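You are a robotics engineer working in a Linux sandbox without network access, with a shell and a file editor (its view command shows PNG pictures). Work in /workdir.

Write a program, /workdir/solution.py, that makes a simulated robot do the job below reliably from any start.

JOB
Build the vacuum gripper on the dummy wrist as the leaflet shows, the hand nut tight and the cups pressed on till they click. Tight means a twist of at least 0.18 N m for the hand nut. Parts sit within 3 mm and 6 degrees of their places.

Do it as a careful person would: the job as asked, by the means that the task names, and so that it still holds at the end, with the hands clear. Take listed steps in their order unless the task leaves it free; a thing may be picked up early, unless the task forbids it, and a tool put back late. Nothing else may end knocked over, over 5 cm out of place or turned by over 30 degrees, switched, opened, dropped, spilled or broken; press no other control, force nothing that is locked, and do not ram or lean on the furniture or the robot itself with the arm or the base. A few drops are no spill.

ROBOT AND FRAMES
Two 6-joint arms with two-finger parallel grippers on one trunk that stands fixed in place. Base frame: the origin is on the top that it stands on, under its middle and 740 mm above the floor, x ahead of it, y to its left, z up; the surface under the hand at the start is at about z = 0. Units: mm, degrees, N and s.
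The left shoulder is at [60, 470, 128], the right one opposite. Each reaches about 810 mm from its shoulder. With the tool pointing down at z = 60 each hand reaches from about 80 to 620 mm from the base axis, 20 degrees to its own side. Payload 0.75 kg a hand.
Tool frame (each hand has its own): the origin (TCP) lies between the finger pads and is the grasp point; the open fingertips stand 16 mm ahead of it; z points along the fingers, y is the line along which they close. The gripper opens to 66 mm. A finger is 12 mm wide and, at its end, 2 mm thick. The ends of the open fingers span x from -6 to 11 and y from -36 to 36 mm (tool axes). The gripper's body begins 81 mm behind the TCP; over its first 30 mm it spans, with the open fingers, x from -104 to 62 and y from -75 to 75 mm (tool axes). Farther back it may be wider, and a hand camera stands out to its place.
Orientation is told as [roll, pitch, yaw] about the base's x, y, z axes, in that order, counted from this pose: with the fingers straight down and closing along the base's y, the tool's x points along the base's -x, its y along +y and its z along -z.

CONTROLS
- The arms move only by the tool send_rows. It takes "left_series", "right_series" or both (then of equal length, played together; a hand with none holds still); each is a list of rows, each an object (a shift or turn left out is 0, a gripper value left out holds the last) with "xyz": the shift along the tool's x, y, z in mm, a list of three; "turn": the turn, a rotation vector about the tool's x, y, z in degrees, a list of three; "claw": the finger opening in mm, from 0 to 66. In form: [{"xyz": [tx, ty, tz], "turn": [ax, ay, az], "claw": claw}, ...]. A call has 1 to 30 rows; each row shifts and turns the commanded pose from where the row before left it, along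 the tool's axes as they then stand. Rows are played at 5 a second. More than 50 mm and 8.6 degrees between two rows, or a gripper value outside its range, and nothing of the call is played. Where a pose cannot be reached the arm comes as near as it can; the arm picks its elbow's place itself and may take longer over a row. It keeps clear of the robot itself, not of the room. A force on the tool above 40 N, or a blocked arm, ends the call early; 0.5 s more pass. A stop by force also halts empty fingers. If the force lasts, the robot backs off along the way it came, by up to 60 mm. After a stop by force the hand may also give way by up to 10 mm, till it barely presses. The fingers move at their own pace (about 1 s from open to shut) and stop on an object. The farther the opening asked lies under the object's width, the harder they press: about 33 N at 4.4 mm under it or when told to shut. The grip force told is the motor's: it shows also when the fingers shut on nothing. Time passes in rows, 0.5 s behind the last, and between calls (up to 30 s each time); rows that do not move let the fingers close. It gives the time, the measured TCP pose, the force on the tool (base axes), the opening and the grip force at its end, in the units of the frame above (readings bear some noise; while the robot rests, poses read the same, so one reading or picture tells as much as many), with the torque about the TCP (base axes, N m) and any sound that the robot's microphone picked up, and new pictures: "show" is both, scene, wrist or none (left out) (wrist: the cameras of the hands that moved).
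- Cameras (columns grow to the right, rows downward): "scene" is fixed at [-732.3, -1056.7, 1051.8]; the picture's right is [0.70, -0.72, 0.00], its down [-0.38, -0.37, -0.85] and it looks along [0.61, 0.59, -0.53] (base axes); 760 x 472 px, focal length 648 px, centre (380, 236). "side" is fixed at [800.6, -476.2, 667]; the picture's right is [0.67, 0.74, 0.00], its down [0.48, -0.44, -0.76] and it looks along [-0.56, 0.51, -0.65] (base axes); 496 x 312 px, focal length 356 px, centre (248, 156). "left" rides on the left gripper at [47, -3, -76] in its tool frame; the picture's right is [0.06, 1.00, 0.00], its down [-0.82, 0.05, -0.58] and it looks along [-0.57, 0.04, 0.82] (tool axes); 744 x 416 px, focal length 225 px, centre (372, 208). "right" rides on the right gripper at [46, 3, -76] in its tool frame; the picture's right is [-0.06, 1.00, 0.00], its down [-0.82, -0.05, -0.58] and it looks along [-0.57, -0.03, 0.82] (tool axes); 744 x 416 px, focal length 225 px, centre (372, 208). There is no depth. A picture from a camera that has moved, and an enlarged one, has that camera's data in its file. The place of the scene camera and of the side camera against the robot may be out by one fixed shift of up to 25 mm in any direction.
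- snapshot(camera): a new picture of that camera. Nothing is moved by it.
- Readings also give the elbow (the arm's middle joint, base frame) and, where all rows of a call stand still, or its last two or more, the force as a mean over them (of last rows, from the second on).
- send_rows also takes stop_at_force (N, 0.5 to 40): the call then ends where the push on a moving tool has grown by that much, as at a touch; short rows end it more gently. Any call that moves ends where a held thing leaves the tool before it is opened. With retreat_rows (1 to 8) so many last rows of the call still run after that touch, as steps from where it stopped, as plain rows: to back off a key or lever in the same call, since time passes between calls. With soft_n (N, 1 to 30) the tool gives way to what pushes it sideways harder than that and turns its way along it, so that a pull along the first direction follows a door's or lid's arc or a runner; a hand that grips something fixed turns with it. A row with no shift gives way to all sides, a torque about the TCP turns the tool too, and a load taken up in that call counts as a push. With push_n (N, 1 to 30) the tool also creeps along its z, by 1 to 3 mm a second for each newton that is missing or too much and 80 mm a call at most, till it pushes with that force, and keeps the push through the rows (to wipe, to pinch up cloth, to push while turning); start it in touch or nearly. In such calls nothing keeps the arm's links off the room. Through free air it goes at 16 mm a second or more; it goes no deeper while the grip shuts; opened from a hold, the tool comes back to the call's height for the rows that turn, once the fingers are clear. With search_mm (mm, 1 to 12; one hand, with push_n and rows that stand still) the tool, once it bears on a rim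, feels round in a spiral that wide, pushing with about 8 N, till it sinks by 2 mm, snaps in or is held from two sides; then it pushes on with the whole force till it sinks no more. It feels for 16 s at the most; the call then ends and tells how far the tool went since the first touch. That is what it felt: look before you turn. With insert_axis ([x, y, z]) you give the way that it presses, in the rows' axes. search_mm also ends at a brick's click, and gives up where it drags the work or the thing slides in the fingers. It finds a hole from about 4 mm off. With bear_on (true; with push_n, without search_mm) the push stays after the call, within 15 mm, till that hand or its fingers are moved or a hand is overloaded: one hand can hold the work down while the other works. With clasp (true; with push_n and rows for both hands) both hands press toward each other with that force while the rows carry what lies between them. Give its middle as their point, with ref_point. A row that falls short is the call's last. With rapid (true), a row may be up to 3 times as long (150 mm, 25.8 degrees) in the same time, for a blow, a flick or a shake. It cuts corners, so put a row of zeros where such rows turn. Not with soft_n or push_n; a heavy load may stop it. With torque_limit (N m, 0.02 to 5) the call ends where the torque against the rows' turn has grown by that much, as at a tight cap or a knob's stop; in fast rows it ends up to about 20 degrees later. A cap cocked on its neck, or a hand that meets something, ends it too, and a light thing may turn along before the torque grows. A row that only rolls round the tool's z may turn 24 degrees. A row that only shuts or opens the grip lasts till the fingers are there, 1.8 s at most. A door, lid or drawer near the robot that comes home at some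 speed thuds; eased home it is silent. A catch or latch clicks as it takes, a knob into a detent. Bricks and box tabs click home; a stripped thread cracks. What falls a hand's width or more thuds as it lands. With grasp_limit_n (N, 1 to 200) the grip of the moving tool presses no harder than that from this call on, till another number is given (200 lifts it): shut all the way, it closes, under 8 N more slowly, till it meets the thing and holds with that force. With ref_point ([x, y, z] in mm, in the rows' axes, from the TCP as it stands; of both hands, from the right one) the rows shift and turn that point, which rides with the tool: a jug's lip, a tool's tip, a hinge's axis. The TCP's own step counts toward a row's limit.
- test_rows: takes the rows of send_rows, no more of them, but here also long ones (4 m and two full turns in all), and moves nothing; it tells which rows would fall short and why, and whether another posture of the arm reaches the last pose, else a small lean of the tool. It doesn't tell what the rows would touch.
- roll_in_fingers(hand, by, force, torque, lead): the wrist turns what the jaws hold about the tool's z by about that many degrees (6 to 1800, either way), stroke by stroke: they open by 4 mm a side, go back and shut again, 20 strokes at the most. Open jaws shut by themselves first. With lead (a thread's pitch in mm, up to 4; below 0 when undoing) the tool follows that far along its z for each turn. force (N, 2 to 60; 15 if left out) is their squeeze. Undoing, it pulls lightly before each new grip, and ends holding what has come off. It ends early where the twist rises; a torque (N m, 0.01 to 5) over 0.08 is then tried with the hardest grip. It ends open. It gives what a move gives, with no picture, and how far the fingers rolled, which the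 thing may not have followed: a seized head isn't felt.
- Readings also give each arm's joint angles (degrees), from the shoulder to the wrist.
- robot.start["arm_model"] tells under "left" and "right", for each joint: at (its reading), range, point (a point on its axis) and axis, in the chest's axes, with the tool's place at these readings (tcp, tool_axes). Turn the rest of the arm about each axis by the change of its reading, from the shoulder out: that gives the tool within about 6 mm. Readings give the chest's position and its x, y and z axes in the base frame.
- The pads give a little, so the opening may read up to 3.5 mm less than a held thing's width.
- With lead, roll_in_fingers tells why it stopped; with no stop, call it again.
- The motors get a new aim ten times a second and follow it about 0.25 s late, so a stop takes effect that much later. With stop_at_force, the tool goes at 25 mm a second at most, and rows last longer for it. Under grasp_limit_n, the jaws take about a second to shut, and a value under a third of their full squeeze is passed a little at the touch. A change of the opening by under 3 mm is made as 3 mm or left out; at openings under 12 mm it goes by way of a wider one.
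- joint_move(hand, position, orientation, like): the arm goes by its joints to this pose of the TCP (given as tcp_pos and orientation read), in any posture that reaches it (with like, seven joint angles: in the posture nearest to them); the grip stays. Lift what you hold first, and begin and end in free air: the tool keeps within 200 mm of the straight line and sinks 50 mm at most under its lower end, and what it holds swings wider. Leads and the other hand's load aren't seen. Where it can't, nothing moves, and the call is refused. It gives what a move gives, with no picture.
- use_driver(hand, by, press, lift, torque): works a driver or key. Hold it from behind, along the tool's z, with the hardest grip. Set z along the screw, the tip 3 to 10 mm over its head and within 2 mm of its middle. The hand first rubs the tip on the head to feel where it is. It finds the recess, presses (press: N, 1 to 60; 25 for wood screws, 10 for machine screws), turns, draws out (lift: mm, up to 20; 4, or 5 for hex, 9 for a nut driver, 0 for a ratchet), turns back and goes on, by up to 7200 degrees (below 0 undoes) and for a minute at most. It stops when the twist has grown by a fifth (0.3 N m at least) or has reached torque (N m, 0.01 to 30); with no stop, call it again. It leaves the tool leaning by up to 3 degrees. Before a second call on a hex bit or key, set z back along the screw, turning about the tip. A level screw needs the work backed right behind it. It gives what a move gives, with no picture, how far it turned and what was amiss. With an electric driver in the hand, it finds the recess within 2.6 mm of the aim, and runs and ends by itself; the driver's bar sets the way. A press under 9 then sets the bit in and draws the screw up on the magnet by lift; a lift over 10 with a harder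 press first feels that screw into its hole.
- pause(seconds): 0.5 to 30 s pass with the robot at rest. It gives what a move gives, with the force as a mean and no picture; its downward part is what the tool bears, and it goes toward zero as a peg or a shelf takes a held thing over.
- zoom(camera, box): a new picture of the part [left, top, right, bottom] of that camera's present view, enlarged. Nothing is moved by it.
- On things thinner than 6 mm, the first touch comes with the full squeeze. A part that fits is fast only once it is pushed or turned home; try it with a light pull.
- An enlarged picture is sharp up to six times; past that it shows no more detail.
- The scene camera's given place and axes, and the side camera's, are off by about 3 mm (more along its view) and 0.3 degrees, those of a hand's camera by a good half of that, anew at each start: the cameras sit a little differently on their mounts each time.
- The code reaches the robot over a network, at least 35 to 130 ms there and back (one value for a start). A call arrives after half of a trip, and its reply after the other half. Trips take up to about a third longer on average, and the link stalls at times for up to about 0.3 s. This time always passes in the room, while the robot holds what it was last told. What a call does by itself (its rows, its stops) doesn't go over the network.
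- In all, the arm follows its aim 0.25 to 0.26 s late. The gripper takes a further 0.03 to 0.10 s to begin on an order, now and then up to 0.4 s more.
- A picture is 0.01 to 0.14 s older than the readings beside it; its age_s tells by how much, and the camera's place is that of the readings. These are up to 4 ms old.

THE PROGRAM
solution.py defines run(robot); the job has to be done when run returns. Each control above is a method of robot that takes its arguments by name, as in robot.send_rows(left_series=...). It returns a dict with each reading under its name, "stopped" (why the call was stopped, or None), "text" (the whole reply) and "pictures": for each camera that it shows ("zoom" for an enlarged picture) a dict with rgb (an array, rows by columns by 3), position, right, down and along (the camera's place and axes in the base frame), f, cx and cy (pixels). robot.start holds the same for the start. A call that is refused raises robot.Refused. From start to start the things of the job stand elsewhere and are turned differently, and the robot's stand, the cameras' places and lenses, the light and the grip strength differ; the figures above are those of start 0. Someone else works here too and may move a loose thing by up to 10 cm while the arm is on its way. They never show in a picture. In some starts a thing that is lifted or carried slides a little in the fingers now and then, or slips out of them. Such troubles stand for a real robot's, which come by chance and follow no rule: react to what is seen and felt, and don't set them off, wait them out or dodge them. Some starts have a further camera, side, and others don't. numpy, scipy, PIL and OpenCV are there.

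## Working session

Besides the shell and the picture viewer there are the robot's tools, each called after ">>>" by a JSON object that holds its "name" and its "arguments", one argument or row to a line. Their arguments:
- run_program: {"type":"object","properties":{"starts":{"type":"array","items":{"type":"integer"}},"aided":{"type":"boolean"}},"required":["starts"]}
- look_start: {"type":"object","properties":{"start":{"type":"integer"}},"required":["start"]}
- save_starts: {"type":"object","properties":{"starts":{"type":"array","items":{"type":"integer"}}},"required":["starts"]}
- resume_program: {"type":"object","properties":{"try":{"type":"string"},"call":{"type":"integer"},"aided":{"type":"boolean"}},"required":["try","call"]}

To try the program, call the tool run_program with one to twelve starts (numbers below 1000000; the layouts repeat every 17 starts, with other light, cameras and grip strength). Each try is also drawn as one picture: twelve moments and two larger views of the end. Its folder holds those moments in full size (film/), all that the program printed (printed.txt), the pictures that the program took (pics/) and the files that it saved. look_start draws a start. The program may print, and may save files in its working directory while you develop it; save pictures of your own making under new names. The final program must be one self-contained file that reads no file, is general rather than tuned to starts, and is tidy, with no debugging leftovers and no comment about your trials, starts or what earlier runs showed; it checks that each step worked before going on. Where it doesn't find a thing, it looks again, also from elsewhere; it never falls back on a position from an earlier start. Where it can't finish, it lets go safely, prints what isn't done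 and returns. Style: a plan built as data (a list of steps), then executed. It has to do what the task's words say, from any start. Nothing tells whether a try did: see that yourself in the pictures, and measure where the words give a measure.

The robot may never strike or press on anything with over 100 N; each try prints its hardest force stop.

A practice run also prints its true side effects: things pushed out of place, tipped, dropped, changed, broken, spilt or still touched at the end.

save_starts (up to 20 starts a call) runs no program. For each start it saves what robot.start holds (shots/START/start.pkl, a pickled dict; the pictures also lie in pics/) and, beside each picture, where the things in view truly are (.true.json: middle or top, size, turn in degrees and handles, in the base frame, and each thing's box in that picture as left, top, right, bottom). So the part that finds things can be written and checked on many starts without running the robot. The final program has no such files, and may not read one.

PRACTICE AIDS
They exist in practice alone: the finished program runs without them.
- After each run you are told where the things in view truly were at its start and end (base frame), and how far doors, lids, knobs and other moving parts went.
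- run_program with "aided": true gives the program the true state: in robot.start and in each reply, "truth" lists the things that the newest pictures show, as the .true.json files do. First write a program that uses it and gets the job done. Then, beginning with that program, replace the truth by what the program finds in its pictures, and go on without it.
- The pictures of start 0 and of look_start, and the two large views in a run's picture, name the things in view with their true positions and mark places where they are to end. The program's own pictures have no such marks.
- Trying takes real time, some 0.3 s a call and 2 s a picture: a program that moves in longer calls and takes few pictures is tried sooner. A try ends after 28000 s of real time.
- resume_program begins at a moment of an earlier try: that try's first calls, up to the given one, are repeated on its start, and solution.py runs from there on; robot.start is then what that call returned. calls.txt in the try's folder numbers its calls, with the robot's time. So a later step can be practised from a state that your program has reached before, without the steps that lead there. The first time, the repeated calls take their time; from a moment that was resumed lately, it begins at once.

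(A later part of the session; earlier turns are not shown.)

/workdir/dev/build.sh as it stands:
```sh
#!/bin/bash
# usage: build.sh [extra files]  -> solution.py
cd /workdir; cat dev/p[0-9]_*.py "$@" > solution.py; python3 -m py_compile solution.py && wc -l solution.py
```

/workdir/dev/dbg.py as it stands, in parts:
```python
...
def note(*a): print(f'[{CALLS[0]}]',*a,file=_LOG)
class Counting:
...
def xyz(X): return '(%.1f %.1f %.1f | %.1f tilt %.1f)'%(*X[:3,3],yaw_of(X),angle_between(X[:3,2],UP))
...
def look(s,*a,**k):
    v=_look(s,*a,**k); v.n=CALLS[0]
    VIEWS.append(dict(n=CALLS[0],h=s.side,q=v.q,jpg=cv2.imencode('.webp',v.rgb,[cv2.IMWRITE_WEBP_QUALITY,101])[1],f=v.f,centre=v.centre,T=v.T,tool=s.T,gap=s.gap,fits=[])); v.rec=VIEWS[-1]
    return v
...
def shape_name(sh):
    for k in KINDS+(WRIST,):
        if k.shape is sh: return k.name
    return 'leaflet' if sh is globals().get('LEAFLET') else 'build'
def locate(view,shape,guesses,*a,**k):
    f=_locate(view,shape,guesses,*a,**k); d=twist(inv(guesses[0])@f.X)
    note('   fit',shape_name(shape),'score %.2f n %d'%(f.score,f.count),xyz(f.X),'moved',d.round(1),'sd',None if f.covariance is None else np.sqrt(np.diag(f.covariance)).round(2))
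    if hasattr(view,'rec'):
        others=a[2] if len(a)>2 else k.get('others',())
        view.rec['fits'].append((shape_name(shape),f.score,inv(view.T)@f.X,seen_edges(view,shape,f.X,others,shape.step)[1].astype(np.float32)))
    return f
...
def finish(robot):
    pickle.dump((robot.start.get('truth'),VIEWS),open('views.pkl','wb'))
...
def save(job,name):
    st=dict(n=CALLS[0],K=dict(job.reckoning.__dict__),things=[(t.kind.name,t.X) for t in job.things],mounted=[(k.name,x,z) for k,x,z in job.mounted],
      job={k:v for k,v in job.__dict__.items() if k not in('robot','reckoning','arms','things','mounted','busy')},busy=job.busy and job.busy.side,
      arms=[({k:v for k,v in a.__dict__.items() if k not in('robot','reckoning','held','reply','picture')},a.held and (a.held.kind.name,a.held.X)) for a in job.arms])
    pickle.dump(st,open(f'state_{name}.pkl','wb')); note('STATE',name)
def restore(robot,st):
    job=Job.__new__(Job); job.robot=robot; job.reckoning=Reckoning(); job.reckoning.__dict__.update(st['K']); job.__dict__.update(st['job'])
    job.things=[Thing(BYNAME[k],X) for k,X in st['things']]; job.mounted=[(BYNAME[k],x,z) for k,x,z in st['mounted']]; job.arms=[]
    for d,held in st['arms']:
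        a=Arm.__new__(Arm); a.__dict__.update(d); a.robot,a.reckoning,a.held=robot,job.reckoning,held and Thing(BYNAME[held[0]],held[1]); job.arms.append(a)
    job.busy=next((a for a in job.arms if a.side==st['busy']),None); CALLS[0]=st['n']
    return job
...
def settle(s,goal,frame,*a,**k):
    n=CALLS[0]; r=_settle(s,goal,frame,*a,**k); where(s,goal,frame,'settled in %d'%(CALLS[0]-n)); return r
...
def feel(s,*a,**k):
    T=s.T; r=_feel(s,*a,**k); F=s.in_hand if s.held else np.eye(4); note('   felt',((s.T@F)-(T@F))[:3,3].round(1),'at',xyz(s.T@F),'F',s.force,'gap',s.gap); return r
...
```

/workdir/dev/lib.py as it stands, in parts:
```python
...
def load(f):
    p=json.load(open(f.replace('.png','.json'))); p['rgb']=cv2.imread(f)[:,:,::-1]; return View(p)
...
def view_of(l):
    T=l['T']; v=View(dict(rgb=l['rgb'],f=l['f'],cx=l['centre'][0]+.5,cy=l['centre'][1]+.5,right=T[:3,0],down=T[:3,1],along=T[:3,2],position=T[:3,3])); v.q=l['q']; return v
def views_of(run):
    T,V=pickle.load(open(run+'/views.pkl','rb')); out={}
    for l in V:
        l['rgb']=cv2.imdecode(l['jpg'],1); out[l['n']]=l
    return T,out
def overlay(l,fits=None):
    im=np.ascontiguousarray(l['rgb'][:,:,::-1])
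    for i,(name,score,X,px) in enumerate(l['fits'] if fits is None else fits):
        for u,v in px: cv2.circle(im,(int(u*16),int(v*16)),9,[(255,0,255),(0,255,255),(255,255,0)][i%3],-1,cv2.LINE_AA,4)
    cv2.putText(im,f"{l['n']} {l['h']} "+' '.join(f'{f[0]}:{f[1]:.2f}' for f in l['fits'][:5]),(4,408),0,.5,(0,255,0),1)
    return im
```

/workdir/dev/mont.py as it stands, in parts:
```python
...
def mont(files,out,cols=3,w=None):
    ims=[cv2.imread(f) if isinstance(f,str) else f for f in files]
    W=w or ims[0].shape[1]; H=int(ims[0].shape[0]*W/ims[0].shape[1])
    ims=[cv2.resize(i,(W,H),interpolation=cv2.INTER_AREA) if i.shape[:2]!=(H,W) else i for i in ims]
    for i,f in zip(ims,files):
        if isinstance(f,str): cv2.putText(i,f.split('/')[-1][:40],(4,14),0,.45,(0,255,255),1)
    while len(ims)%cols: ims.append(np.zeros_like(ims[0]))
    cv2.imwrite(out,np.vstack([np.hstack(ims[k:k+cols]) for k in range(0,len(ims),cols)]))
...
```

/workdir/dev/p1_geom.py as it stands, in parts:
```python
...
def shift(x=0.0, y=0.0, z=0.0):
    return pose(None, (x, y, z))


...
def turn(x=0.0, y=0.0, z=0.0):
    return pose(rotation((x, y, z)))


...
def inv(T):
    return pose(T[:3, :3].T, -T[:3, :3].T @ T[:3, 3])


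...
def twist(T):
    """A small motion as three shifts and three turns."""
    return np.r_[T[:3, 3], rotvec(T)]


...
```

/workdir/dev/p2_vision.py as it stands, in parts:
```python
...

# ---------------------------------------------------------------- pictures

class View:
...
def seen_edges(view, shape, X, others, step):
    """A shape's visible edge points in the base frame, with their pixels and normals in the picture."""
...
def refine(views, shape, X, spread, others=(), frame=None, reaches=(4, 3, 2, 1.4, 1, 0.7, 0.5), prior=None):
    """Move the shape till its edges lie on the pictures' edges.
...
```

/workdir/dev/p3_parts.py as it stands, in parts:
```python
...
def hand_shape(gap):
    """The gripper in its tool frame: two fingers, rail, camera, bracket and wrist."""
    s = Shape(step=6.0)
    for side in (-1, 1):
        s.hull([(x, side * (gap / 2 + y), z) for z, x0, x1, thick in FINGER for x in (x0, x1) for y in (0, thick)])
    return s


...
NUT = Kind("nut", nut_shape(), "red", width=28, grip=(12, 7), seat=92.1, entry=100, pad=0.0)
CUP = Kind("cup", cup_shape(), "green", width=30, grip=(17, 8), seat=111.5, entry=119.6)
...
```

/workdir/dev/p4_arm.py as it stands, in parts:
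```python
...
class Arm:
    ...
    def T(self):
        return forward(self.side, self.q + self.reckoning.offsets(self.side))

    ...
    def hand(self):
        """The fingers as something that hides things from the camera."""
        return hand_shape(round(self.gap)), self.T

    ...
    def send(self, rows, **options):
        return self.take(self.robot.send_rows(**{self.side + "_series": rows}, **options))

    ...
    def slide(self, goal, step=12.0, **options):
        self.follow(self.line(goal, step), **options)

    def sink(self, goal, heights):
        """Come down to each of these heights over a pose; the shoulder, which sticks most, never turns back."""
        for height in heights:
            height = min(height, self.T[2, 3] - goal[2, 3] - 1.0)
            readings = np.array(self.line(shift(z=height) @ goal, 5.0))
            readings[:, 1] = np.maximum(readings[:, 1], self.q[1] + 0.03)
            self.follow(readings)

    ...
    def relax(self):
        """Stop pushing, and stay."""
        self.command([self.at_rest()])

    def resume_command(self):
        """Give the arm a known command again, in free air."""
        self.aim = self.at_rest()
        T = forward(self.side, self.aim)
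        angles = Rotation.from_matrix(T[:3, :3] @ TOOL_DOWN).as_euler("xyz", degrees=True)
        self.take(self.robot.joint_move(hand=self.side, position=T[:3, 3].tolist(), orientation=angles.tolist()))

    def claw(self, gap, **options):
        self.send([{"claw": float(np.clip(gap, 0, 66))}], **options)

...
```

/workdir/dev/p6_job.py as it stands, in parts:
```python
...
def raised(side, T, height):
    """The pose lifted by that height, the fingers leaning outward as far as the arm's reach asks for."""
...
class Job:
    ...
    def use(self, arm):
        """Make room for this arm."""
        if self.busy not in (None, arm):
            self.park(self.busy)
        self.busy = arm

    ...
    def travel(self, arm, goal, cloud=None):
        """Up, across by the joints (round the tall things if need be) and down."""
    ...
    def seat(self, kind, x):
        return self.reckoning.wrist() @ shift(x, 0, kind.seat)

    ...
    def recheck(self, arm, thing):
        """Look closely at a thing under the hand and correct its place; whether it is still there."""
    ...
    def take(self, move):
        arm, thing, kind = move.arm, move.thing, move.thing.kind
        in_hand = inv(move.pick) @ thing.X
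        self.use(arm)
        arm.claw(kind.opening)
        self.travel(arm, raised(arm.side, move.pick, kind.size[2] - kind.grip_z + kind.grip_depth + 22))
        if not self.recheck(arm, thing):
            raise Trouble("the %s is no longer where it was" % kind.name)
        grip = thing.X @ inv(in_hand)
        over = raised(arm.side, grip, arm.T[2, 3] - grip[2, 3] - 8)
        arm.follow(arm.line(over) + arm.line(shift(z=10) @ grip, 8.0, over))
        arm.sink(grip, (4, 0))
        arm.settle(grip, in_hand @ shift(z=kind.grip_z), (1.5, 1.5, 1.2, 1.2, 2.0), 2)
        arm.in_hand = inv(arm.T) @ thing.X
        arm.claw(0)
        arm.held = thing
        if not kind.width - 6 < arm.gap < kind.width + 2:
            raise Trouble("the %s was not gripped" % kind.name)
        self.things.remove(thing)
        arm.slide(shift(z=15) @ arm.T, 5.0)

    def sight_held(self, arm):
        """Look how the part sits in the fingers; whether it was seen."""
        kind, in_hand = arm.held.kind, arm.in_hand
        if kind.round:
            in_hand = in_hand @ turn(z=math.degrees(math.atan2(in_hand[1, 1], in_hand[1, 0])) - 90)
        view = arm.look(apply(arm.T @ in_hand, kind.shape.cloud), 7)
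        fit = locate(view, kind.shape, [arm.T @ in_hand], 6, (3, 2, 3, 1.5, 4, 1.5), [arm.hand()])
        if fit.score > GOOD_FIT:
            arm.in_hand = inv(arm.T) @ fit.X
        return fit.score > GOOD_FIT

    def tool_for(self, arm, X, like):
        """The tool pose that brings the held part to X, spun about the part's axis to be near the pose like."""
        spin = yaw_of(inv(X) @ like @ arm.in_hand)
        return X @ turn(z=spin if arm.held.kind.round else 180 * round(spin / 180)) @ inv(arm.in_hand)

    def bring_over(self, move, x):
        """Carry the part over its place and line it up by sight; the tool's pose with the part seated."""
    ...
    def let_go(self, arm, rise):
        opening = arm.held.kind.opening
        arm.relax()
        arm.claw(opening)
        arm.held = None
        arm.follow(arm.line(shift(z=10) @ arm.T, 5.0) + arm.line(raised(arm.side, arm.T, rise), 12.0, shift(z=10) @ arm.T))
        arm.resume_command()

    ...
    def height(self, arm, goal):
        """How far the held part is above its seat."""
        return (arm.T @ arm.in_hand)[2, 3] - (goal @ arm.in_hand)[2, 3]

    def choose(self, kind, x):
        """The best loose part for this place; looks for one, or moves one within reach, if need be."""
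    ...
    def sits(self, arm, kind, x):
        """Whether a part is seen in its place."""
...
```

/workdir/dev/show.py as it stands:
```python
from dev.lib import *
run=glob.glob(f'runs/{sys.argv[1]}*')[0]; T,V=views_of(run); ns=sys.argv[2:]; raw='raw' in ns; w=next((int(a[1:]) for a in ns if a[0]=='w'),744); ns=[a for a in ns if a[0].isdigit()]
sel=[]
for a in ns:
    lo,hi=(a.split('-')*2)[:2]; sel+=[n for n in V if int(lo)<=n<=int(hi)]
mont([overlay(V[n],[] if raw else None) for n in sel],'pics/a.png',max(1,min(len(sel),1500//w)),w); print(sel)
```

>>> {"name": "resume_program", "arguments": {
  "try": "020_start0",
  "call": 218
}}

```text
start 0: the program ran to its end; ended at 673 s after 45 calls; force stops 0; side effects: none; picture: runs/021_start0/film.png
truly, at the start (base frame, mm): wrist adapter middle [412.0, 288.0, 8.0], turned 140.0 degrees; vacuum manifold middle [181.0, 36.0, 11.0], turned -58.0 degrees; cup stem middle [300.0, 116.0, 26.0], turned 91.0 degrees; cup stem middle [419.0, -260.0, 26.0], turned 11.0 degrees; cup stem middle [460.0, 18.0, 26.0], turned 150.0 degrees; cup stem middle [419.0, -360.0, 26.0], turned 84.0 degrees; clamp strip middle [328.0, 343.0, 18.0], turned -94.0 degrees; hand nut middle [201.0, 388.0, 9.0], turned -151.0 degrees; suction cup middle [430.0, 71.0, 12.0], turned 102.0 degrees; suction cup middle [140.0, -189.0, 12.0], turned -1.0 degrees; suction cup middle [362.0, -39.0, 12.0], turned -64.0 degrees; suction cup middle [433.0, -138.0, 12.0], turned -120.0 degrees; stem holder middle [355.0, -205.0, 9.0], turned -90.0 degrees; strip rest middle [328.0, 343.0, 7.0], turned -94.0 degrees; leaflet middle [600.0, 106.0, 133.0], turned -92.0 degrees
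truly, at the end (base frame, mm): wrist adapter middle [305.0, 30.0, 50.0], turned 90.0 degrees; vacuum manifold middle [305.0, 30.0, 69.0], turned -89.0 degrees; cup stem middle [303.0, 117.0, 93.0], turned 107.0 degrees; cup stem middle [306.0, -17.0, 93.0], turned 44.0 degrees; cup stem middle [304.0, 77.0, 93.0], turned 137.0 degrees; cup stem middle [307.0, -57.0, 93.0], turned 137.0 degrees; clamp strip middle [304.0, 30.0, 88.0], turned -88.0 degrees; hand nut middle [305.0, 30.0, 101.0], turned 121.0 degrees; suction cup middle [430.0, 71.0, 12.0], turned 102.0 degrees; suction cup middle [140.0, -189.0, 12.0], turned -1.0 degrees; suction cup middle [362.0, -39.0, 12.0], turned -64.0 degrees; suction cup middle [433.0, -138.0, 12.0], turned -120.0 degrees; stem holder middle [355.0, -205.0, 9.0], turned -90.0 degrees; leaflet middle [600.0, 106.0, 133.0], turned -92.0 degrees; strip rest middle [328.0, 343.0, 7.0], turned -94.0 degrees
```

```bash
cd /workdir; sed -i 's/cut -c1-200/cut -c1-${W:-200}/' dev/lg; W=420 dev/lg 021_start0 '.' 100; dev/py dev/show.py 021 250-263 w500
```

```text
[218] TAKE strip left lean 0 cost 7.7 room 12.0 (324.5 342.6 16.5 | 86.3 tilt 0.7) q [-26. 2. 129. -0. 50. 68.] [-61. 32. 68. 0. 80. 29.]
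[222] fit strip score 0.90 n 190 (323.6 342.1 14.5 | 86.8 tilt 0.8) moved [-0.5 0.9 -1.9 0.1 -0.2 0.4]
[225] settled in 0 off [-0.65 0.79 0. 0.01 0.15 0.08] F [ 0.3 -0.7 1.5] gap 40.6
[227] gap 25.5
[229] fit strip score 0.84 n 168 (250.0 29.1 136.6 | 88.8 tilt 0.6) moved [ 0.2 1.1 -0. 0.3 0.3 -0.2]
[230] fit build score 0.93 n 379 (300.7 29.6 -0.3 | 89.5 tilt 0.1) moved [ 0.5 0.6 -0.3 0.1 0.1 0.3]
[233] settled in 0 off [-0.22 -0.5 37.44 -0.07 0.12 0.18] F [-0.7 1.8 0.6] gap 25.5
[234] {'push_n': 4} t 364.8 
[234] felt [ 0. -0.7 -38.2] at (301.0 28.0 83.5 | 89.6 tilt 0.1) F [ 0.1 -3.2 10.2] gap 25.5
[239] fit strip score 0.91 n 151 (301.9 28.9 86.1 | 89.7 tilt 0.7) moved [-0.2 -0.7 2. -0.3 -0.6 0.4]
[239] STATE nut
[239] TAKE nut left lean 0 cost 2.4 room 71.0 (198.1 386.7 0.2 | 0.0 tilt 0.4) q [-32. -21. 155. 1. 46. -2.] [-61. 31. 67. 0. 82. 29.]
[242] fit nut score 0.90 n 147 (197.0 386.5 -0.2 | 0.0 tilt 0.3) moved [-1.1 -0.2 -0.5 -0.4 -0.2 0. ]
[245] settled in 0 off [ 0.28 0.01 -0.27 0.25 0.12 -0.23] F [0. 0.2 2.2] gap 42.6
[247] gap 26.9
[249] fit nut score 0.88 n 115 (300.4 27.7 122.6 | -91.0 tilt 1.3) moved [ 0.3 -0.3 1.2 -0.1 -0.4 -0.2]
[250] fit build score 0.89 n 142 (300.9 30.0 0.1 | 89.1 tilt 0.2) moved [ 1. 0.6 0.1 0.1 -0.2 -0.1]
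[250] in hand (-0.1 -0.5 19.0 | -179.8 tilt 179.3)
[253] settled in 0 off [-0.74 0.55 11.31 -0.16 0.08 0. ] F [-0.5 -0.3 1.8] gap 26.9
[253] STATE nut_over
[254] {'push_n': 4} t 396.0 
[254] felt [-0.1 -0.8 -5.4] at (300.6 28.8 98.2 | -91.0 tilt 0.3) F [-0.8 -0.2 13.2] gap 26.9
[254] pushed off [-0.8 -0.27 5.9 -0.26 -0.02 -0.09] F [-0.8 -0.2 13.2] gap 26.9
[256] roll_in_fingers {'hand': 'left', 'by': 360, 'force': 15, 'torque': 0.3, 'lead': 1.25} t 456.2 fingers rolled: 360.0 / strokes: 4
[256] rolled off [-1.09 0.06 13.69 0.18 -0.34 1.99] F [ 1.9 -3.2 1.8] gap 66.1
[256] time: 456.2
left_tcp_pos: [303.6, 26.6, 125.3]
left_orientation: [1.6, 0.5, -89.9]
left_contact_force: [1.9, -3.2, 1.8]
left_mean force: [1.72, -3.11, 1.48]
left_ft_torque: [0.14, 0.07, 0.01]
left_fin [-61.87 31.17 64.36 1.66 84.17 27.88]
[258] roll_in_fingers {'hand': 'left', 'by': 1800, 'force': 15, 'torque': 0.3, 'lead': 1.25} t 521.6 fingers rolled: 602.0 / strokes: 8
[258] rolled off [ -0.28 1.31 2.06 0.84 2.02 -115.86] F [ 1.2 -0.9 1. ] gap 42.3
[258] [-61.74 31.89 65.37 1.51 83.02 145.87] [0.13, 0.03, -0.01]
[260] roll_in_fingers {'hand': 'left', 'by': 1800, 'force': 15, 'torque': 0.3, 'lead': 1.25} t 642.1 fingers rolled: 889.0 / strokes: 7 / stopped: the twist at the wrist rose to the torque asked for
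[260] rolled off [ -1.76 -1.43 0.52 0.43 0.29 -28.19] F [ 1.1 -2.9 0.7] gap 65.8
[260] [-61.96 31.96 65.55 1.51 82.36 57.95] [0.14, 0.04, -0.02]
[262] roll_in_fingers {'hand': 'left', 'by': 1800, 'force': 15, 'torque': 0.3, 'lead': 1.25} t 673.0 stopped: the force on the tool changed by as much as was asked [cmd=meas] / fingers rolled: 90.0 / strokes: 2
[262] rolled off [-2.51 0.29 -4.28 -0.51 -0.38 63.64] F [-0.6 2.4 -0.5] gap 66.1
[262] [-61.72 31.18 67.79 0.98 80.47 -33.58] [-0.13, -0.08, -0.02]
[263] STATE nut_done
[250, 255, 257, 259, 261, 263]
```

View /workdir/pics/a.png

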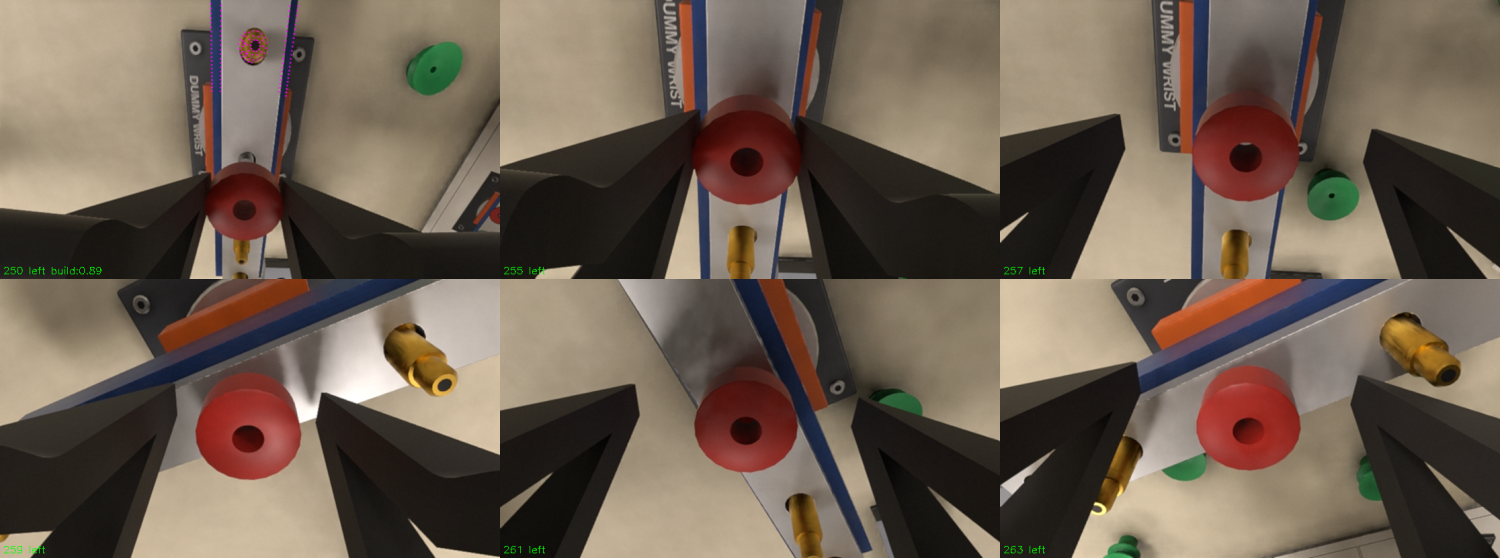

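```bash
cd /workdir; cat > dev/x9.py <<'EOF'
def run(robot):
    robot=Counting(robot); job=restore(robot,pickle.load(open('/workdir/runs/021_start0/state_nut_over.pkl','rb')))
    arm=job.busy; F=arm.in_hand; goal=job.tool_for(arm,job.seat(NUT,0),arm.T)
    def tw(): return float(np.dot(arm.reply[arm.side+'_ft_torque'],arm.T[:3,2]))
    def roll(by,step=24,**k):
        n=math.ceil(abs(by)/step); arm.aim=arm.aim+np.eye(6)[5]*by; arm.send([{'turn':[0,0,by/n]}]*n,**k)
    def rep(tag): note(tag,'h %.1f'%job.height(arm,goal),'xy',(arm.T-goal)[:2,3].round(1),'tw %.2f'%tw(),'q6 %.1f lag %.2f'%(arm.q[5],arm.q[5]-arm.aim[5]),'F',arm.force,'gap',arm.gap,arm.reply[arm.side+'_finger_force'],'t',arm.reply['time'])
    try:
        arm.feel([{}]*12,push_n=4); rep('pushed'); note(arm.reply['text'][-300:])
        for k in range(9):
            roll(155-arm.q[5]); rep('stroke')
            if k==0: arm.relax(); rep('relaxed')
            if abs(tw())>0.1: break
            arm.claw(38); roll(-310); rep('  back')
            if k%2==0: job.sits(arm,NUT,0.)
            arm.claw(0,grasp_limit_n=8)
        arm.claw(38); roll(-150); rep('  back'); job.sits(arm,NUT,0.); arm.claw(0,grasp_limit_n=200); rep('grip'); save(job,'snug')
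        for k in range(25):
            roll(2); rep('tighten')
            if abs(tw())>0.42: break
        arm.claw(38); rep('open'); job.sits(arm,NUT,0.)
        arm.held=None; arm.slide(shift(z=40)@arm.T,free=False); arm.resume_command(); job.mounted.append((NUT,0.,NUT.seat)); save(job,'cups')
    except Exception: note(traceback.format_exc())
    finish(robot)
EOF
dev/build.sh dev/dbg.py dev/x9.py
```

```text
1431 solution.py
```

>>> {"name": "resume_program", "arguments": {
  "try": "021_start0",
  "call": 253
}}

```text
start 0: the program ran to its end; ended at 471 s after 51 calls; force stops 0; side effects: none; picture: runs/022_start0/film.png
truly, at the start (base frame, mm): wrist adapter middle [412.0, 288.0, 8.0], turned 140.0 degrees; vacuum manifold middle [181.0, 36.0, 11.0], turned -58.0 degrees; cup stem middle [300.0, 116.0, 26.0], turned 91.0 degrees; cup stem middle [419.0, -260.0, 26.0], turned 11.0 degrees; cup stem middle [460.0, 18.0, 26.0], turned 150.0 degrees; cup stem middle [419.0, -360.0, 26.0], turned 84.0 degrees; clamp strip middle [328.0, 343.0, 18.0], turned -94.0 degrees; hand nut middle [201.0, 388.0, 9.0], turned -151.0 degrees; suction cup middle [430.0, 71.0, 12.0], turned 102.0 degrees; suction cup middle [140.0, -189.0, 12.0], turned -1.0 degrees; suction cup middle [362.0, -39.0, 12.0], turned -64.0 degrees; suction cup middle [433.0, -138.0, 12.0], turned -120.0 degrees; stem holder middle [355.0, -205.0, 9.0], turned -90.0 degrees; strip rest middle [328.0, 343.0, 7.0], turned -94.0 degrees; leaflet middle [600.0, 106.0, 133.0], turned -92.0 degrees
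truly, at the end (base frame, mm): wrist adapter middle [305.0, 30.0, 50.0], turned 89.0 degrees; vacuum manifold middle [305.0, 30.0, 69.0], turned -91.0 degrees; cup stem middle [306.0, 117.0, 93.0], turned 102.0 degrees; cup stem middle [305.0, -17.0, 93.0], turned 42.0 degrees; cup stem middle [306.0, 77.0, 93.0], turned 135.0 degrees; cup stem middle [305.0, -57.0, 93.0], turned 132.0 degrees; clamp strip middle [306.0, 30.0, 88.0], turned -90.0 degrees; hand nut middle [305.0, 30.0, 101.0], turned 107.0 degrees; suction cup middle [430.0, 71.0, 12.0], turned 102.0 degrees; suction cup middle [140.0, -189.0, 12.0], turned -1.0 degrees; suction cup middle [362.0, -39.0, 12.0], turned -64.0 degrees; suction cup middle [433.0, -138.0, 12.0], turned -120.0 degrees; stem holder middle [355.0, -205.0, 9.0], turned -90.0 degrees; leaflet middle [600.0, 106.0, 133.0], turned -92.0 degrees; strip rest middle [328.0, 343.0, 7.0], turned -94.0 degrees
```

```bash
cd /workdir; W=170 dev/lg 022_start0 '.' 120 | grep -v "grasp_limit\|^right_\|^chest\|^left_"
```

```text
[254] {'push_n': 4} t 396.0 
[254] felt [-0.3 -0.7 -5.3] at (300.4 28.8 98.3 | -91.0 tilt 0.3) F [-0.6 -0.1 13.6] gap 26.9
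[254] pushed h 6.2 xy [-1.1 -0.1] tw -0.02 q6 30.2 gap 26.9 32.8 t 396.0
[254] p: 24.4
left joints allow a turn about the tool's z of: [140.0, -200.0]
[255] stroke h 5.7 xy [-1.5 0.7] tw -0.03 q6 154.5 gap 26.9 32.6 t 397.8
[256] relaxed h 5.7 xy [-1.6 0.7] tw 0.01 q6 154.6 gap 26.9 33.0 t 398.6
[258] back h 6.4 xy [ 2.3 -0.1] tw 0.01 q6 -155.1 gap 37.8 0.1 t 402.7
[259] fit nut score 0.91 n 148 (301.3 28.9 97.8 | 89.3 tilt 0.5) moved [-0.1 0.2 5.7 0.1 -0.5 -0. ]
[261] stroke h 4.4 xy [-0. -0.1] tw -0.04 q6 154.2 gap 26.6 8.7 t 407.7
[263] back h 6.2 xy [1.7 0.5] tw 0.00 q6 -154.7 gap 37.8 0.2 t 411.8
[265] stroke h 5.6 xy [-0. -0.3] tw -0.03 q6 154.2 gap 26.6 8.8 t 416.9
[267] back h 5.9 xy [1.2 0.7] tw 0.02 q6 -154.8 gap 37.8 0.2 t 421.1
[268] fit nut score 0.90 n 148 (301.0 29.0 95.7 | 89.4 tilt 0.5) moved [ 0. 0.5 3.6 0.1 -0.5 0.2]
[270] stroke h 5.9 xy [-0.2 -0. ] tw -0.02 q6 154.4 gap 26.6 7.0 t 426.1
[272] back h 6.0 xy [1.9 0.2] tw 0.02 q6 -154.7 gap 37.8 0.2 t 430.3
[274] stroke h 5.4 xy [ 2. -1.6] tw -0.09 q6 154.1 gap 26.6 8.4 t 435.0
[276] back h 5.9 xy [1.2 0.5] tw 0.02 q6 -154.6 gap 37.5 0.0 t 439.1
[277] fit nut score 0.90 n 147 (301.0 29.2 93.5 | 89.4 tilt 0.6) moved [ 0.2 0.6 1.4 0.2 -0.6 0.1]
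[279] stroke h 5.2 xy [-1.2 0.6] tw -0.03 q6 154.2 gap 26.6 8.3 t 444.0
[281] back h 7.0 xy [1.2 0.8] tw 0.01 q6 -154.5 gap 37.8 0.0 t 448.3
[283] stroke h 5.6 xy [-17.4 6.2] tw -0.69 q6 150.1 gap 28.0 8.0 t 453.0
[285] back h 8.2 xy [2.9 0.8] tw 0.04 q6 5.4 gap 37.8 0.1 t 455.9
[286] fit nut score 0.90 n 147 (301.5 28.8 92.1 | 89.3 tilt 0.6) moved [-0.2 0. -0. -0.1 0.5 0. ]
[287] grip h 8.3 xy [-0.6 -0.9] tw 0.04 q6 5.2 gap 26.3 33.3 t 457.1
[287] STATE snug
[288] tighten h 8.3 xy [-0.5 -1.1] tw -0.14 q6 5.9 gap 26.3 32.7 t 457.9
[289] tighten h 8.3 xy [-0.7 -0.8] tw -0.19 q6 7.6 gap 26.3 33.2 t 458.6
[290] tighten h 8.3 xy [-0.7 -0.7] tw -0.28 q6 8.8 gap 26.3 32.9 t 459.4
[291] tighten h 8.3 xy [-0.8 -0.7] tw -0.31 q6 10.6 gap 26.3 32.6 t 460.1
[292] tighten h 8.3 xy [-0.9 -0.7] tw -0.31 q6 12.6 gap 26.3 32.6 t 460.9
[293] tighten h 8.2 xy [-0.9 -0.7] tw -0.31 q6 14.6 gap 26.3 32.9 t 461.7
[294] tighten h 8.2 xy [-1. -0.7] tw -0.31 q6 16.4 gap 26.3 33.3 t 462.4
[295] tighten h 8.2 xy [-1. -0.6] tw -0.33 q6 18.7 gap 26.3 32.7 t 463.2
[296] tighten h 8.2 xy [-1.1 -0.6] tw -0.35 q6 20.3 gap 26.3 33.1 t 463.9
[297] tighten h 8.2 xy [-1.1 -0.4] tw -0.40 q6 22.4 gap 26.0 33.1 t 464.7
[298] tighten h 8.2 xy [-1.1 -0.4] tw -0.38 q6 24.3 gap 26.0 32.9 t 465.6
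[299] tighten h 8.0 xy [-1.2 -0.4] tw -0.37 q6 26.2 gap 26.0 32.5 t 466.4
[300] tighten h 8.0 xy [-1.2 -0.4] tw -0.45 q6 27.9 gap 26.0 32.8 t 467.2
[301] open h 8.0 xy [0.6 0.7] tw -0.01 q6 30.6 gap 38.1 0.0 t 468.1
[302] fit nut score 0.91 n 148 (301.4 28.9 92.0 | 89.3 tilt 0.4) moved [-0.1 0.1 -0.1 0.2 0.3 -0. ]
[304] STATE cups
```

```bash
cd /workdir; cat > dev/x9.py <<'EOF'
def run(robot):
    robot=Counting(robot); job=restore(robot,pickle.load(open('/workdir/runs/022_start0/state_cups.pkl','rb')))
    def rep(tag): note(tag,'h %.1f'%job.height(arm,goal),'xy',((arm.T-goal)@arm.in_hand)[:2,3].round(1),'F',arm.force,'gap',arm.gap,arm.reply[arm.side+'_finger_force'],'t',arm.reply['time'])
    try:
        move=job.choose(CUP,87.); arm,thing,kind=move.arm,move.thing,CUP; note(arm.side,move.lean,xyz(thing.X))
        in_hand = inv(move.pick) @ thing.X
        job.use(arm); arm.claw(kind.opening)
        job.travel(arm, raised(arm.side, move.pick, kind.size[2] - kind.grip_z + kind.grip_depth + 22))
        job.recheck(arm, thing); grip = thing.X @ inv(in_hand)
        arm.sink(grip, (14, 4, 0)); arm.in_hand = inv(arm.T) @ thing.X; save(job,'at_cup')
        for lim in (4,8,12,20,200,10):
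            arm.claw(0,grasp_limit_n=lim); note('limit',lim,'gap',arm.gap,arm.reply[arm.side+'_finger_force']); arm.look(thing.cloud,10)
            if lim==200: arm.claw(40)
        arm.held=thing; job.things.remove(thing); arm.slide(shift(z=15) @ arm.T, 5.0); lift=CUP.entry-CUP.seat
        goal=job.bring_over(move,87.); F=arm.in_hand
        arm.slide(shift(z=lift + 16) @ goal); arm.sink(goal, (lift + 8, lift + 3)); arm.settle(goal, F, (0.8, 0.8, 1.0, 1.0, 0.7)); save(job,'cup_over')
        for n in (3,6,10,15,20):
            arm.feel([{}]*12,push_n=n); rep('push %d'%n); job.sight_held(arm); rep('   seen')
        job.let_go(arm,30); job.sits(arm,CUP,87.)
    except Exception: note(traceback.format_exc())
    finish(robot)
EOF
dev/build.sh dev/dbg.py dev/x9.py
```

```text
1428 solution.py
```

>>> {"name": "resume_program", "arguments": {
  "try": "022_start0",
  "call": 304
}}

```text
start 0: the program ran to its end; ended at 501 s after 22 calls; force stops 0; side effects: vac cup is still touched; picture: runs/023_start0/film.png
truly, at the start (base frame, mm): wrist adapter middle [412.0, 288.0, 8.0], turned 140.0 degrees; vacuum manifold middle [181.0, 36.0, 11.0], turned -58.0 degrees; cup stem middle [300.0, 116.0, 26.0], turned 91.0 degrees; cup stem middle [419.0, -260.0, 26.0], turned 11.0 degrees; cup stem middle [460.0, 18.0, 26.0], turned 150.0 degrees; cup stem middle [419.0, -360.0, 26.0], turned 84.0 degrees; clamp strip middle [328.0, 343.0, 18.0], turned -94.0 degrees; hand nut middle [201.0, 388.0, 9.0], turned -151.0 degrees; suction cup middle [430.0, 71.0, 12.0], turned 102.0 degrees; suction cup middle [140.0, -189.0, 12.0], turned -1.0 degrees; suction cup middle [362.0, -39.0, 12.0], turned -64.0 degrees; suction cup middle [433.0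, -138.0, 12.0], turned -120.0 degrees; stem holder middle [355.0, -205.0, 9.0], turned -90.0 degrees; strip rest middle [328.0, 343.0, 7.0], turned -94.0 degrees; leaflet middle [600.0, 106.0, 133.0], turned -92.0 degrees
truly, at the end (base frame, mm): wrist adapter middle [305.0, 30.0, 50.0], turned 89.0 degrees; vacuum manifold middle [305.0, 30.0, 69.0], turned -91.0 degrees; cup stem middle [306.0, 117.0, 93.0], turned 102.0 degrees; cup stem middle [305.0, -17.0, 93.0], turned 42.0 degrees; cup stem middle [306.0, 77.0, 93.0], turned 135.0 degrees; cup stem middle [305.0, -57.0, 93.0], turned 132.0 degrees; clamp strip middle [306.0, 30.0, 88.0], turned -90.0 degrees; hand nut middle [305.0, 30.0, 101.0], turned 107.0 degrees; suction cup middle [307.0, 118.0, 148.0], turned 86.0 degrees; suction cup middle [140.0, -189.0, 12.0], turned -1.0 degrees; suction cup middle [362.0, -39.0, 12.0], turned -64.0 degrees; suction cup middle [433.0, -138.0, 12.0], turned -120.0 degrees; strip rest middle [328.0, 343.0, 7.0], turned -94.0 degrees; leaflet middle [600.0, 106.0, 133.0], turned -92.0 degrees; stem holder middle [355.0, -205.0, 9.0], turned -90.0 degrees
```

```bash
cd /workdir; W=170 dev/lg 023_start0 '.' 120 | grep -v "grasp_limit\|^right_\|^chest\|^left_"; dev/py dev/show.py 023 305-330 w500
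```

```text
[304] left 0 (427.2 72.4 -0.0 | -0.3 tilt 0.6)
[307] fit cup score 0.86 n 100 (426.6 69.8 -0.3 | -0.1 tilt 0.3) moved [-0.5 -2.6 -0.3 -0.9 0.4 0.2]
[310] STATE at_cup
[311] limit 4 gap 25.8 2.4
[313] limit 8 gap 23.5 6.3
[315] limit 12 gap 21.3 10.7
[317] limit 20 gap 19.3 18.1
[319] limit 200 gap 17.9 30.3
[322] limit 10 gap 24.9 5.7
[326] fit cup score 0.50 n 67 (303.5 116.4 135.4 | -60.9 tilt 0.4) moved [-0.5 -0.2 -0.5 -0.4 -0.2 -0.1]
[326] Traceback (most recent call last):
 File "solution.py", line 1422, in run
 goal=job.bring_over(move,87.); F=arm.in_hand
 File "solution.py", line 1198, in bring_over
 raise Trouble("the %s was not seen in the hand" % kind.name)
<run_path>.Trouble: the cup was not seen in the hand

[307, 312, 314, 316, 318, 320, 323, 326]
```

View /workdir/pics/a.png

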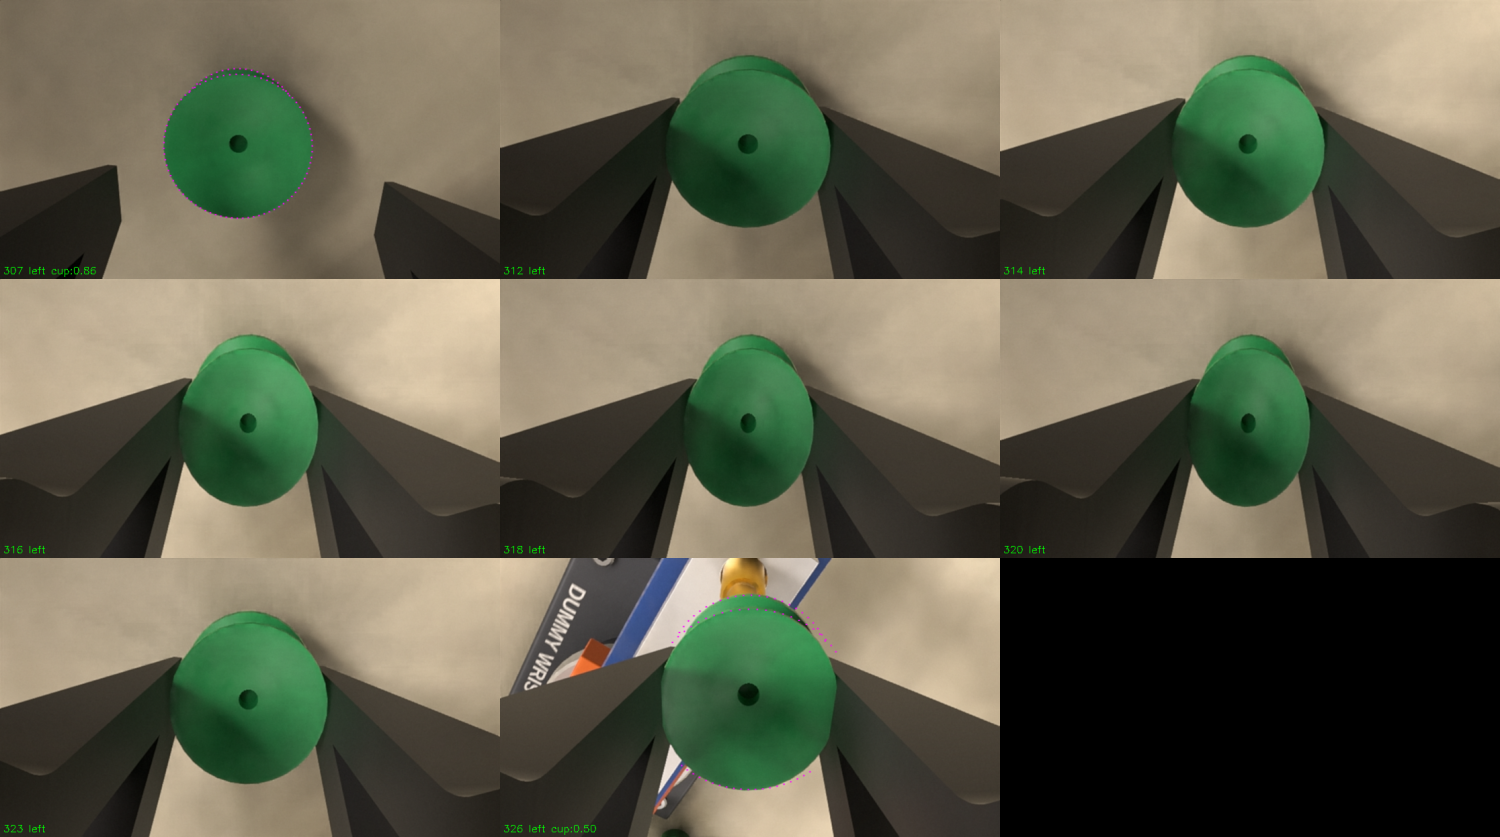

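```bash
cd /workdir; python3 - <<'EOF'
p='dev/p2_vision.py'; s=open(p).read()
s=s.replace('''# ---------------------------------------------------------------- pictures
''','''class Squashed:
    """A soft shape, scaled along its own axes."""

    def __init__(self, shape, scale):
        self.shape, self.scale = shape, np.asarray(scale, float)
        self.middle, self.step, self.coarse = shape.middle, shape.step, shape.coarse

    def outline(self, eye, step):
        return tuple(a * self.scale for a in self.shape.outline(eye / self.scale, step))

    def hides(self, points, eye, grow=-0.12):
        return self.shape.hides(points / self.scale, eye / self.scale, grow)


# ---------------------------------------------------------------- pictures
''')
open(p,'w').write(s)
EOF
cat > dev/t5.py <<'EOF'
from dev.lib import *
T,V=views_of('runs/023_start0'); st=pickle.load(open('runs/023_start0/state_at_cup.pkl','rb'))
F=[d['in_hand'] for d,h in st['arms'] if d['side']=='left'][0]
F=F@turn(z=math.degrees(math.atan2(F[1,1],F[1,0]))-90); print(F)
ims=[]
for n in (312,314,316,318,320,323,326):
    l=V[n]; v=view_of(l); res=[]
    for sx in (1,1.03,1.06,1.1):
        for sy in np.arange(0.55,1.0,0.025):
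            sh=Squashed(CUP.shape,(sx,sy,1)); f=refine([v],sh,l['tool']@F,(3,2,0.5,1.5,2,1.5),[(hand_shape(round(l['gap'])),l['tool'])],reaches=(2,1.4,1,.7,.5)); res.append((f.score,sx,sy,f,sh))
    res.sort(key=lambda r:-r[0]); print(n,l['gap'],[(round(r[0],2),r[1],round(r[2],3)) for r in res[:3]],twist(inv(l['tool']@F)@res[0][3].X))
    ims.append(overlay(l,[('',res[0][0],None,seen_edges(v,res[0][4],res[0][3].X,[(hand_shape(round(l['gap'])),l['tool'])],1)[1])]))
mont(ims[::2],'pics/a.png',2,600)
EOF
dev/py dev/t5.py
```

```text
[[-1.   -0.   -0.    3.62]
 [ 0.    1.   -0.   -0.04]
 [ 0.   -0.   -1.   26.17]
 [ 0.    0.    0.    1.  ]]
312 25.8 [(0.85, 1, np.float64(0.925)), (0.83, 1, np.float64(0.95)), (0.83, 1.03, np.float64(0.925))] [-0.71 -0.25  0.68  0.25  0.7   0.44]
314 23.5 [(0.84, 1.03, np.float64(0.875)), (0.84, 1, np.float64(0.875)), (0.84, 1, np.float64(0.85))] [-0.1  -0.16 -1.1   0.39  1.45  0.55]
316 21.3 [(0.84, 1, np.float64(0.775)), (0.84, 1.03, np.float64(0.775)), (0.83, 1.03, np.float64(0.8))] [-0.73 -0.42  0.6  -0.24  0.41  0.95]
318 19.3 [(0.84, 1, np.float64(0.7)), (0.83, 1, np.float64(0.725)), (0.83, 1.03, np.float64(0.725))] [-0.99 -0.54  0.88 -0.56  0.6   0.69]
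320 17.9 [(0.83, 1, np.float64(0.675)), (0.83, 1.03, np.float64(0.675)), (0.83, 1.03, np.float64(0.7))] [-0.99 -0.51  0.68 -0.52  0.9   0.85]
323 24.9 [(0.85, 1, np.float64(0.875)), (0.85, 1.03, np.float64(0.875)), (0.84, 1.03, np.float64(0.9))] [-0.96 -0.44  0.44 -0.27 -0.36  0.78]
326 22.4 [(0.83, 1, np.float64(0.875)), (0.83, 1.03, np.float64(0.875)), (0.82, 1.03, np.float64(0.9))] [-1.05 -0.45  0.34 -0.33  0.08  0.78]
```

View /workdir/pics/a.png

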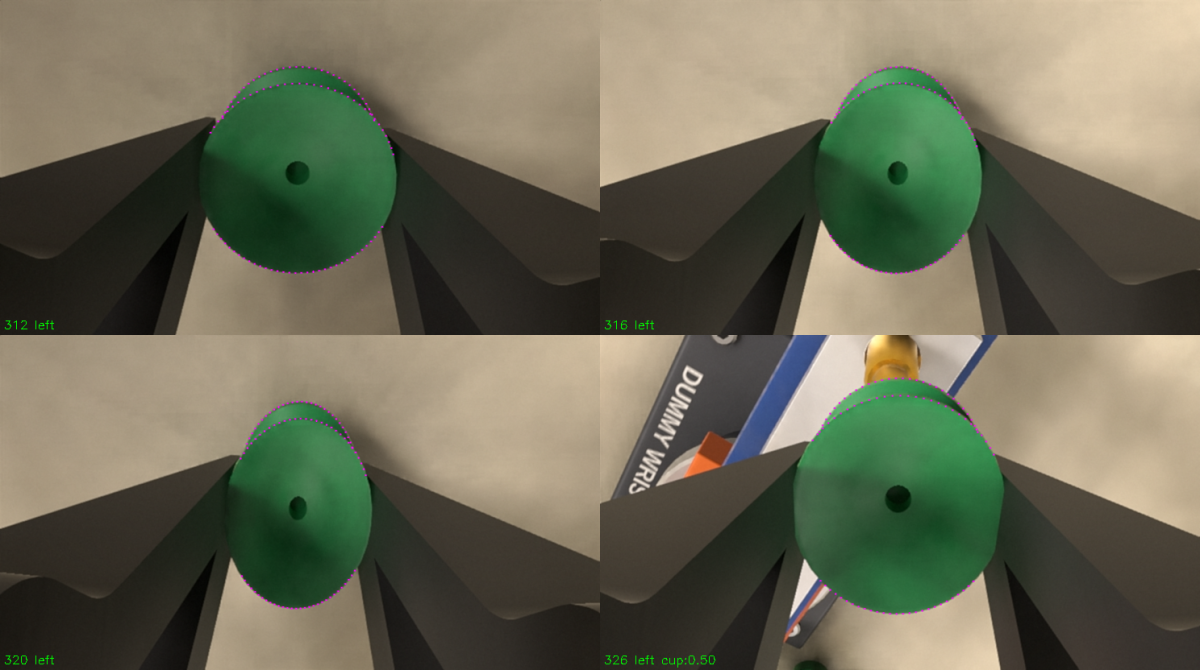

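```bash
cd /workdir; python3 - <<'EOF'
p='dev/p6_job.py'; s=open(p).read()
s=s.replace("""        fit = locate(view, kind.shape, [arm.T @ in_hand], 6, (3, 2, 3, 1.5, 4, 1.5), [arm.hand()])
""","""        shapes = [Squashed(kind.shape, (1, (arm.gap + give) / kind.width, 1)) for give in (2, 3.5)]
        fit = max((locate(view, shape, [arm.T @ in_hand], 6, (3, 2, 3, 1.5, 4, 1.5), [arm.hand()])
                   for shape in (shapes if kind is CUP else [kind.shape])), key=lambda f: f.score)
""")
s=s.replace("if not kind.width - 6 < arm.gap < kind.width + 2:","if not 0.5 * kind.width < arm.gap < kind.width + 2:")
open(p,'w').write(s)
p='dev/dbg.py'; s=open(p).read()
s=s.replace("        if k.shape is sh: return k.name","        if k.shape is sh or k.shape is getattr(sh,'shape',0): return k.name")
open(p,'w').write(s)
EOF
cat > dev/x9.py <<'EOF'
def run(robot):
    robot=Counting(robot); job=restore(robot,pickle.load(open('/workdir/runs/022_start0/state_cups.pkl','rb')))
    def rep(tag): note(tag,'h %.1f'%job.height(arm,goal),'xy',((arm.T-goal)@arm.in_hand)[:2,3].round(1),'F',arm.force,'gap',arm.gap,arm.reply[arm.side+'_finger_force'],'t',arm.reply['time'])
    try:
      for x,lim in ((87.,200),(47.,14),(-47.,200)):
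        move=job.choose(CUP,x); arm=move.arm; arm.claw(CUP.opening,grasp_limit_n=lim); job.take(move); lift=CUP.entry-CUP.seat
        goal=job.bring_over(move,x); F=arm.in_hand
        arm.slide(shift(z=lift + 16) @ goal); arm.sink(goal, (lift + 8, lift + 3)); arm.settle(goal, F, (0.8, 0.8, 1.0, 1.0, 0.7)); save(job,'cup_over%d'%x)
        for n in (3,6,10,15,20):
            r=arm.feel([{}]*12,push_n=n); rep('push %d'%n)
            if 'click' in r['text']: note(list(r)); break
        job.sight_held(arm); rep('   seen')
        job.let_go(arm,30); job.sits(arm,CUP,x); job.mounted.append((CUP,x,CUP.seat))
    except Exception: note(traceback.format_exc())
    finish(robot)
EOF
dev/build.sh dev/dbg.py dev/x9.py
```

```text
1438 solution.py
```

>>> {"name": "resume_program", "arguments": {
  "try": "022_start0",
  "call": 304
}}

```text
start 0: the program ran to its end; ended at 605 s after 81 calls; force stops 0; side effects: none; picture: runs/024_start0/film.png
truly, at the start (base frame, mm): wrist adapter middle [412.0, 288.0, 8.0], turned 140.0 degrees; vacuum manifold middle [181.0, 36.0, 11.0], turned -58.0 degrees; cup stem middle [300.0, 116.0, 26.0], turned 91.0 degrees; cup stem middle [419.0, -260.0, 26.0], turned 11.0 degrees; cup stem middle [460.0, 18.0, 26.0], turned 150.0 degrees; cup stem middle [419.0, -360.0, 26.0], turned 84.0 degrees; clamp strip middle [328.0, 343.0, 18.0], turned -94.0 degrees; hand nut middle [201.0, 388.0, 9.0], turned -151.0 degrees; suction cup middle [430.0, 71.0, 12.0], turned 102.0 degrees; suction cup middle [140.0, -189.0, 12.0], turned -1.0 degrees; suction cup middle [362.0, -39.0, 12.0], turned -64.0 degrees; suction cup middle [433.0, -138.0, 12.0], turned -120.0 degrees; stem holder middle [355.0, -205.0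, 9.0], turned -90.0 degrees; strip rest middle [328.0, 343.0, 7.0], turned -94.0 degrees; leaflet middle [600.0, 106.0, 133.0], turned -92.0 degrees
truly, at the end (base frame, mm): wrist adapter middle [305.0, 30.0, 50.0], turned 89.0 degrees; vacuum manifold middle [305.0, 30.0, 69.0], turned -91.0 degrees; cup stem middle [306.0, 117.0, 93.0], turned 102.0 degrees; cup stem middle [305.0, -16.0, 93.0], turned 42.0 degrees; cup stem middle [306.0, 77.0, 93.0], turned 135.0 degrees; cup stem middle [305.0, -57.0, 93.0], turned 132.0 degrees; clamp strip middle [306.0, 30.0, 88.0], turned -90.0 degrees; hand nut middle [305.0, 30.0, 101.0], turned 107.0 degrees; suction cup middle [306.0, 117.0, 122.0], turned 86.0 degrees; suction cup middle [305.0, -17.0, 122.0], turned -18.0 degrees; suction cup middle [362.0, -39.0, 12.0], turned -64.0 degrees; suction cup middle [306.0, 78.0, 123.0], turned -86.0 degrees; stem holder middle [355.0, -205.0, 9.0], turned -90.0 degrees; strip rest middle [328.0, 343.0, 7.0], turned -94.0 degrees; leaflet middle [600.0, 106.0, 133.0], turned -92.0 degrees
```

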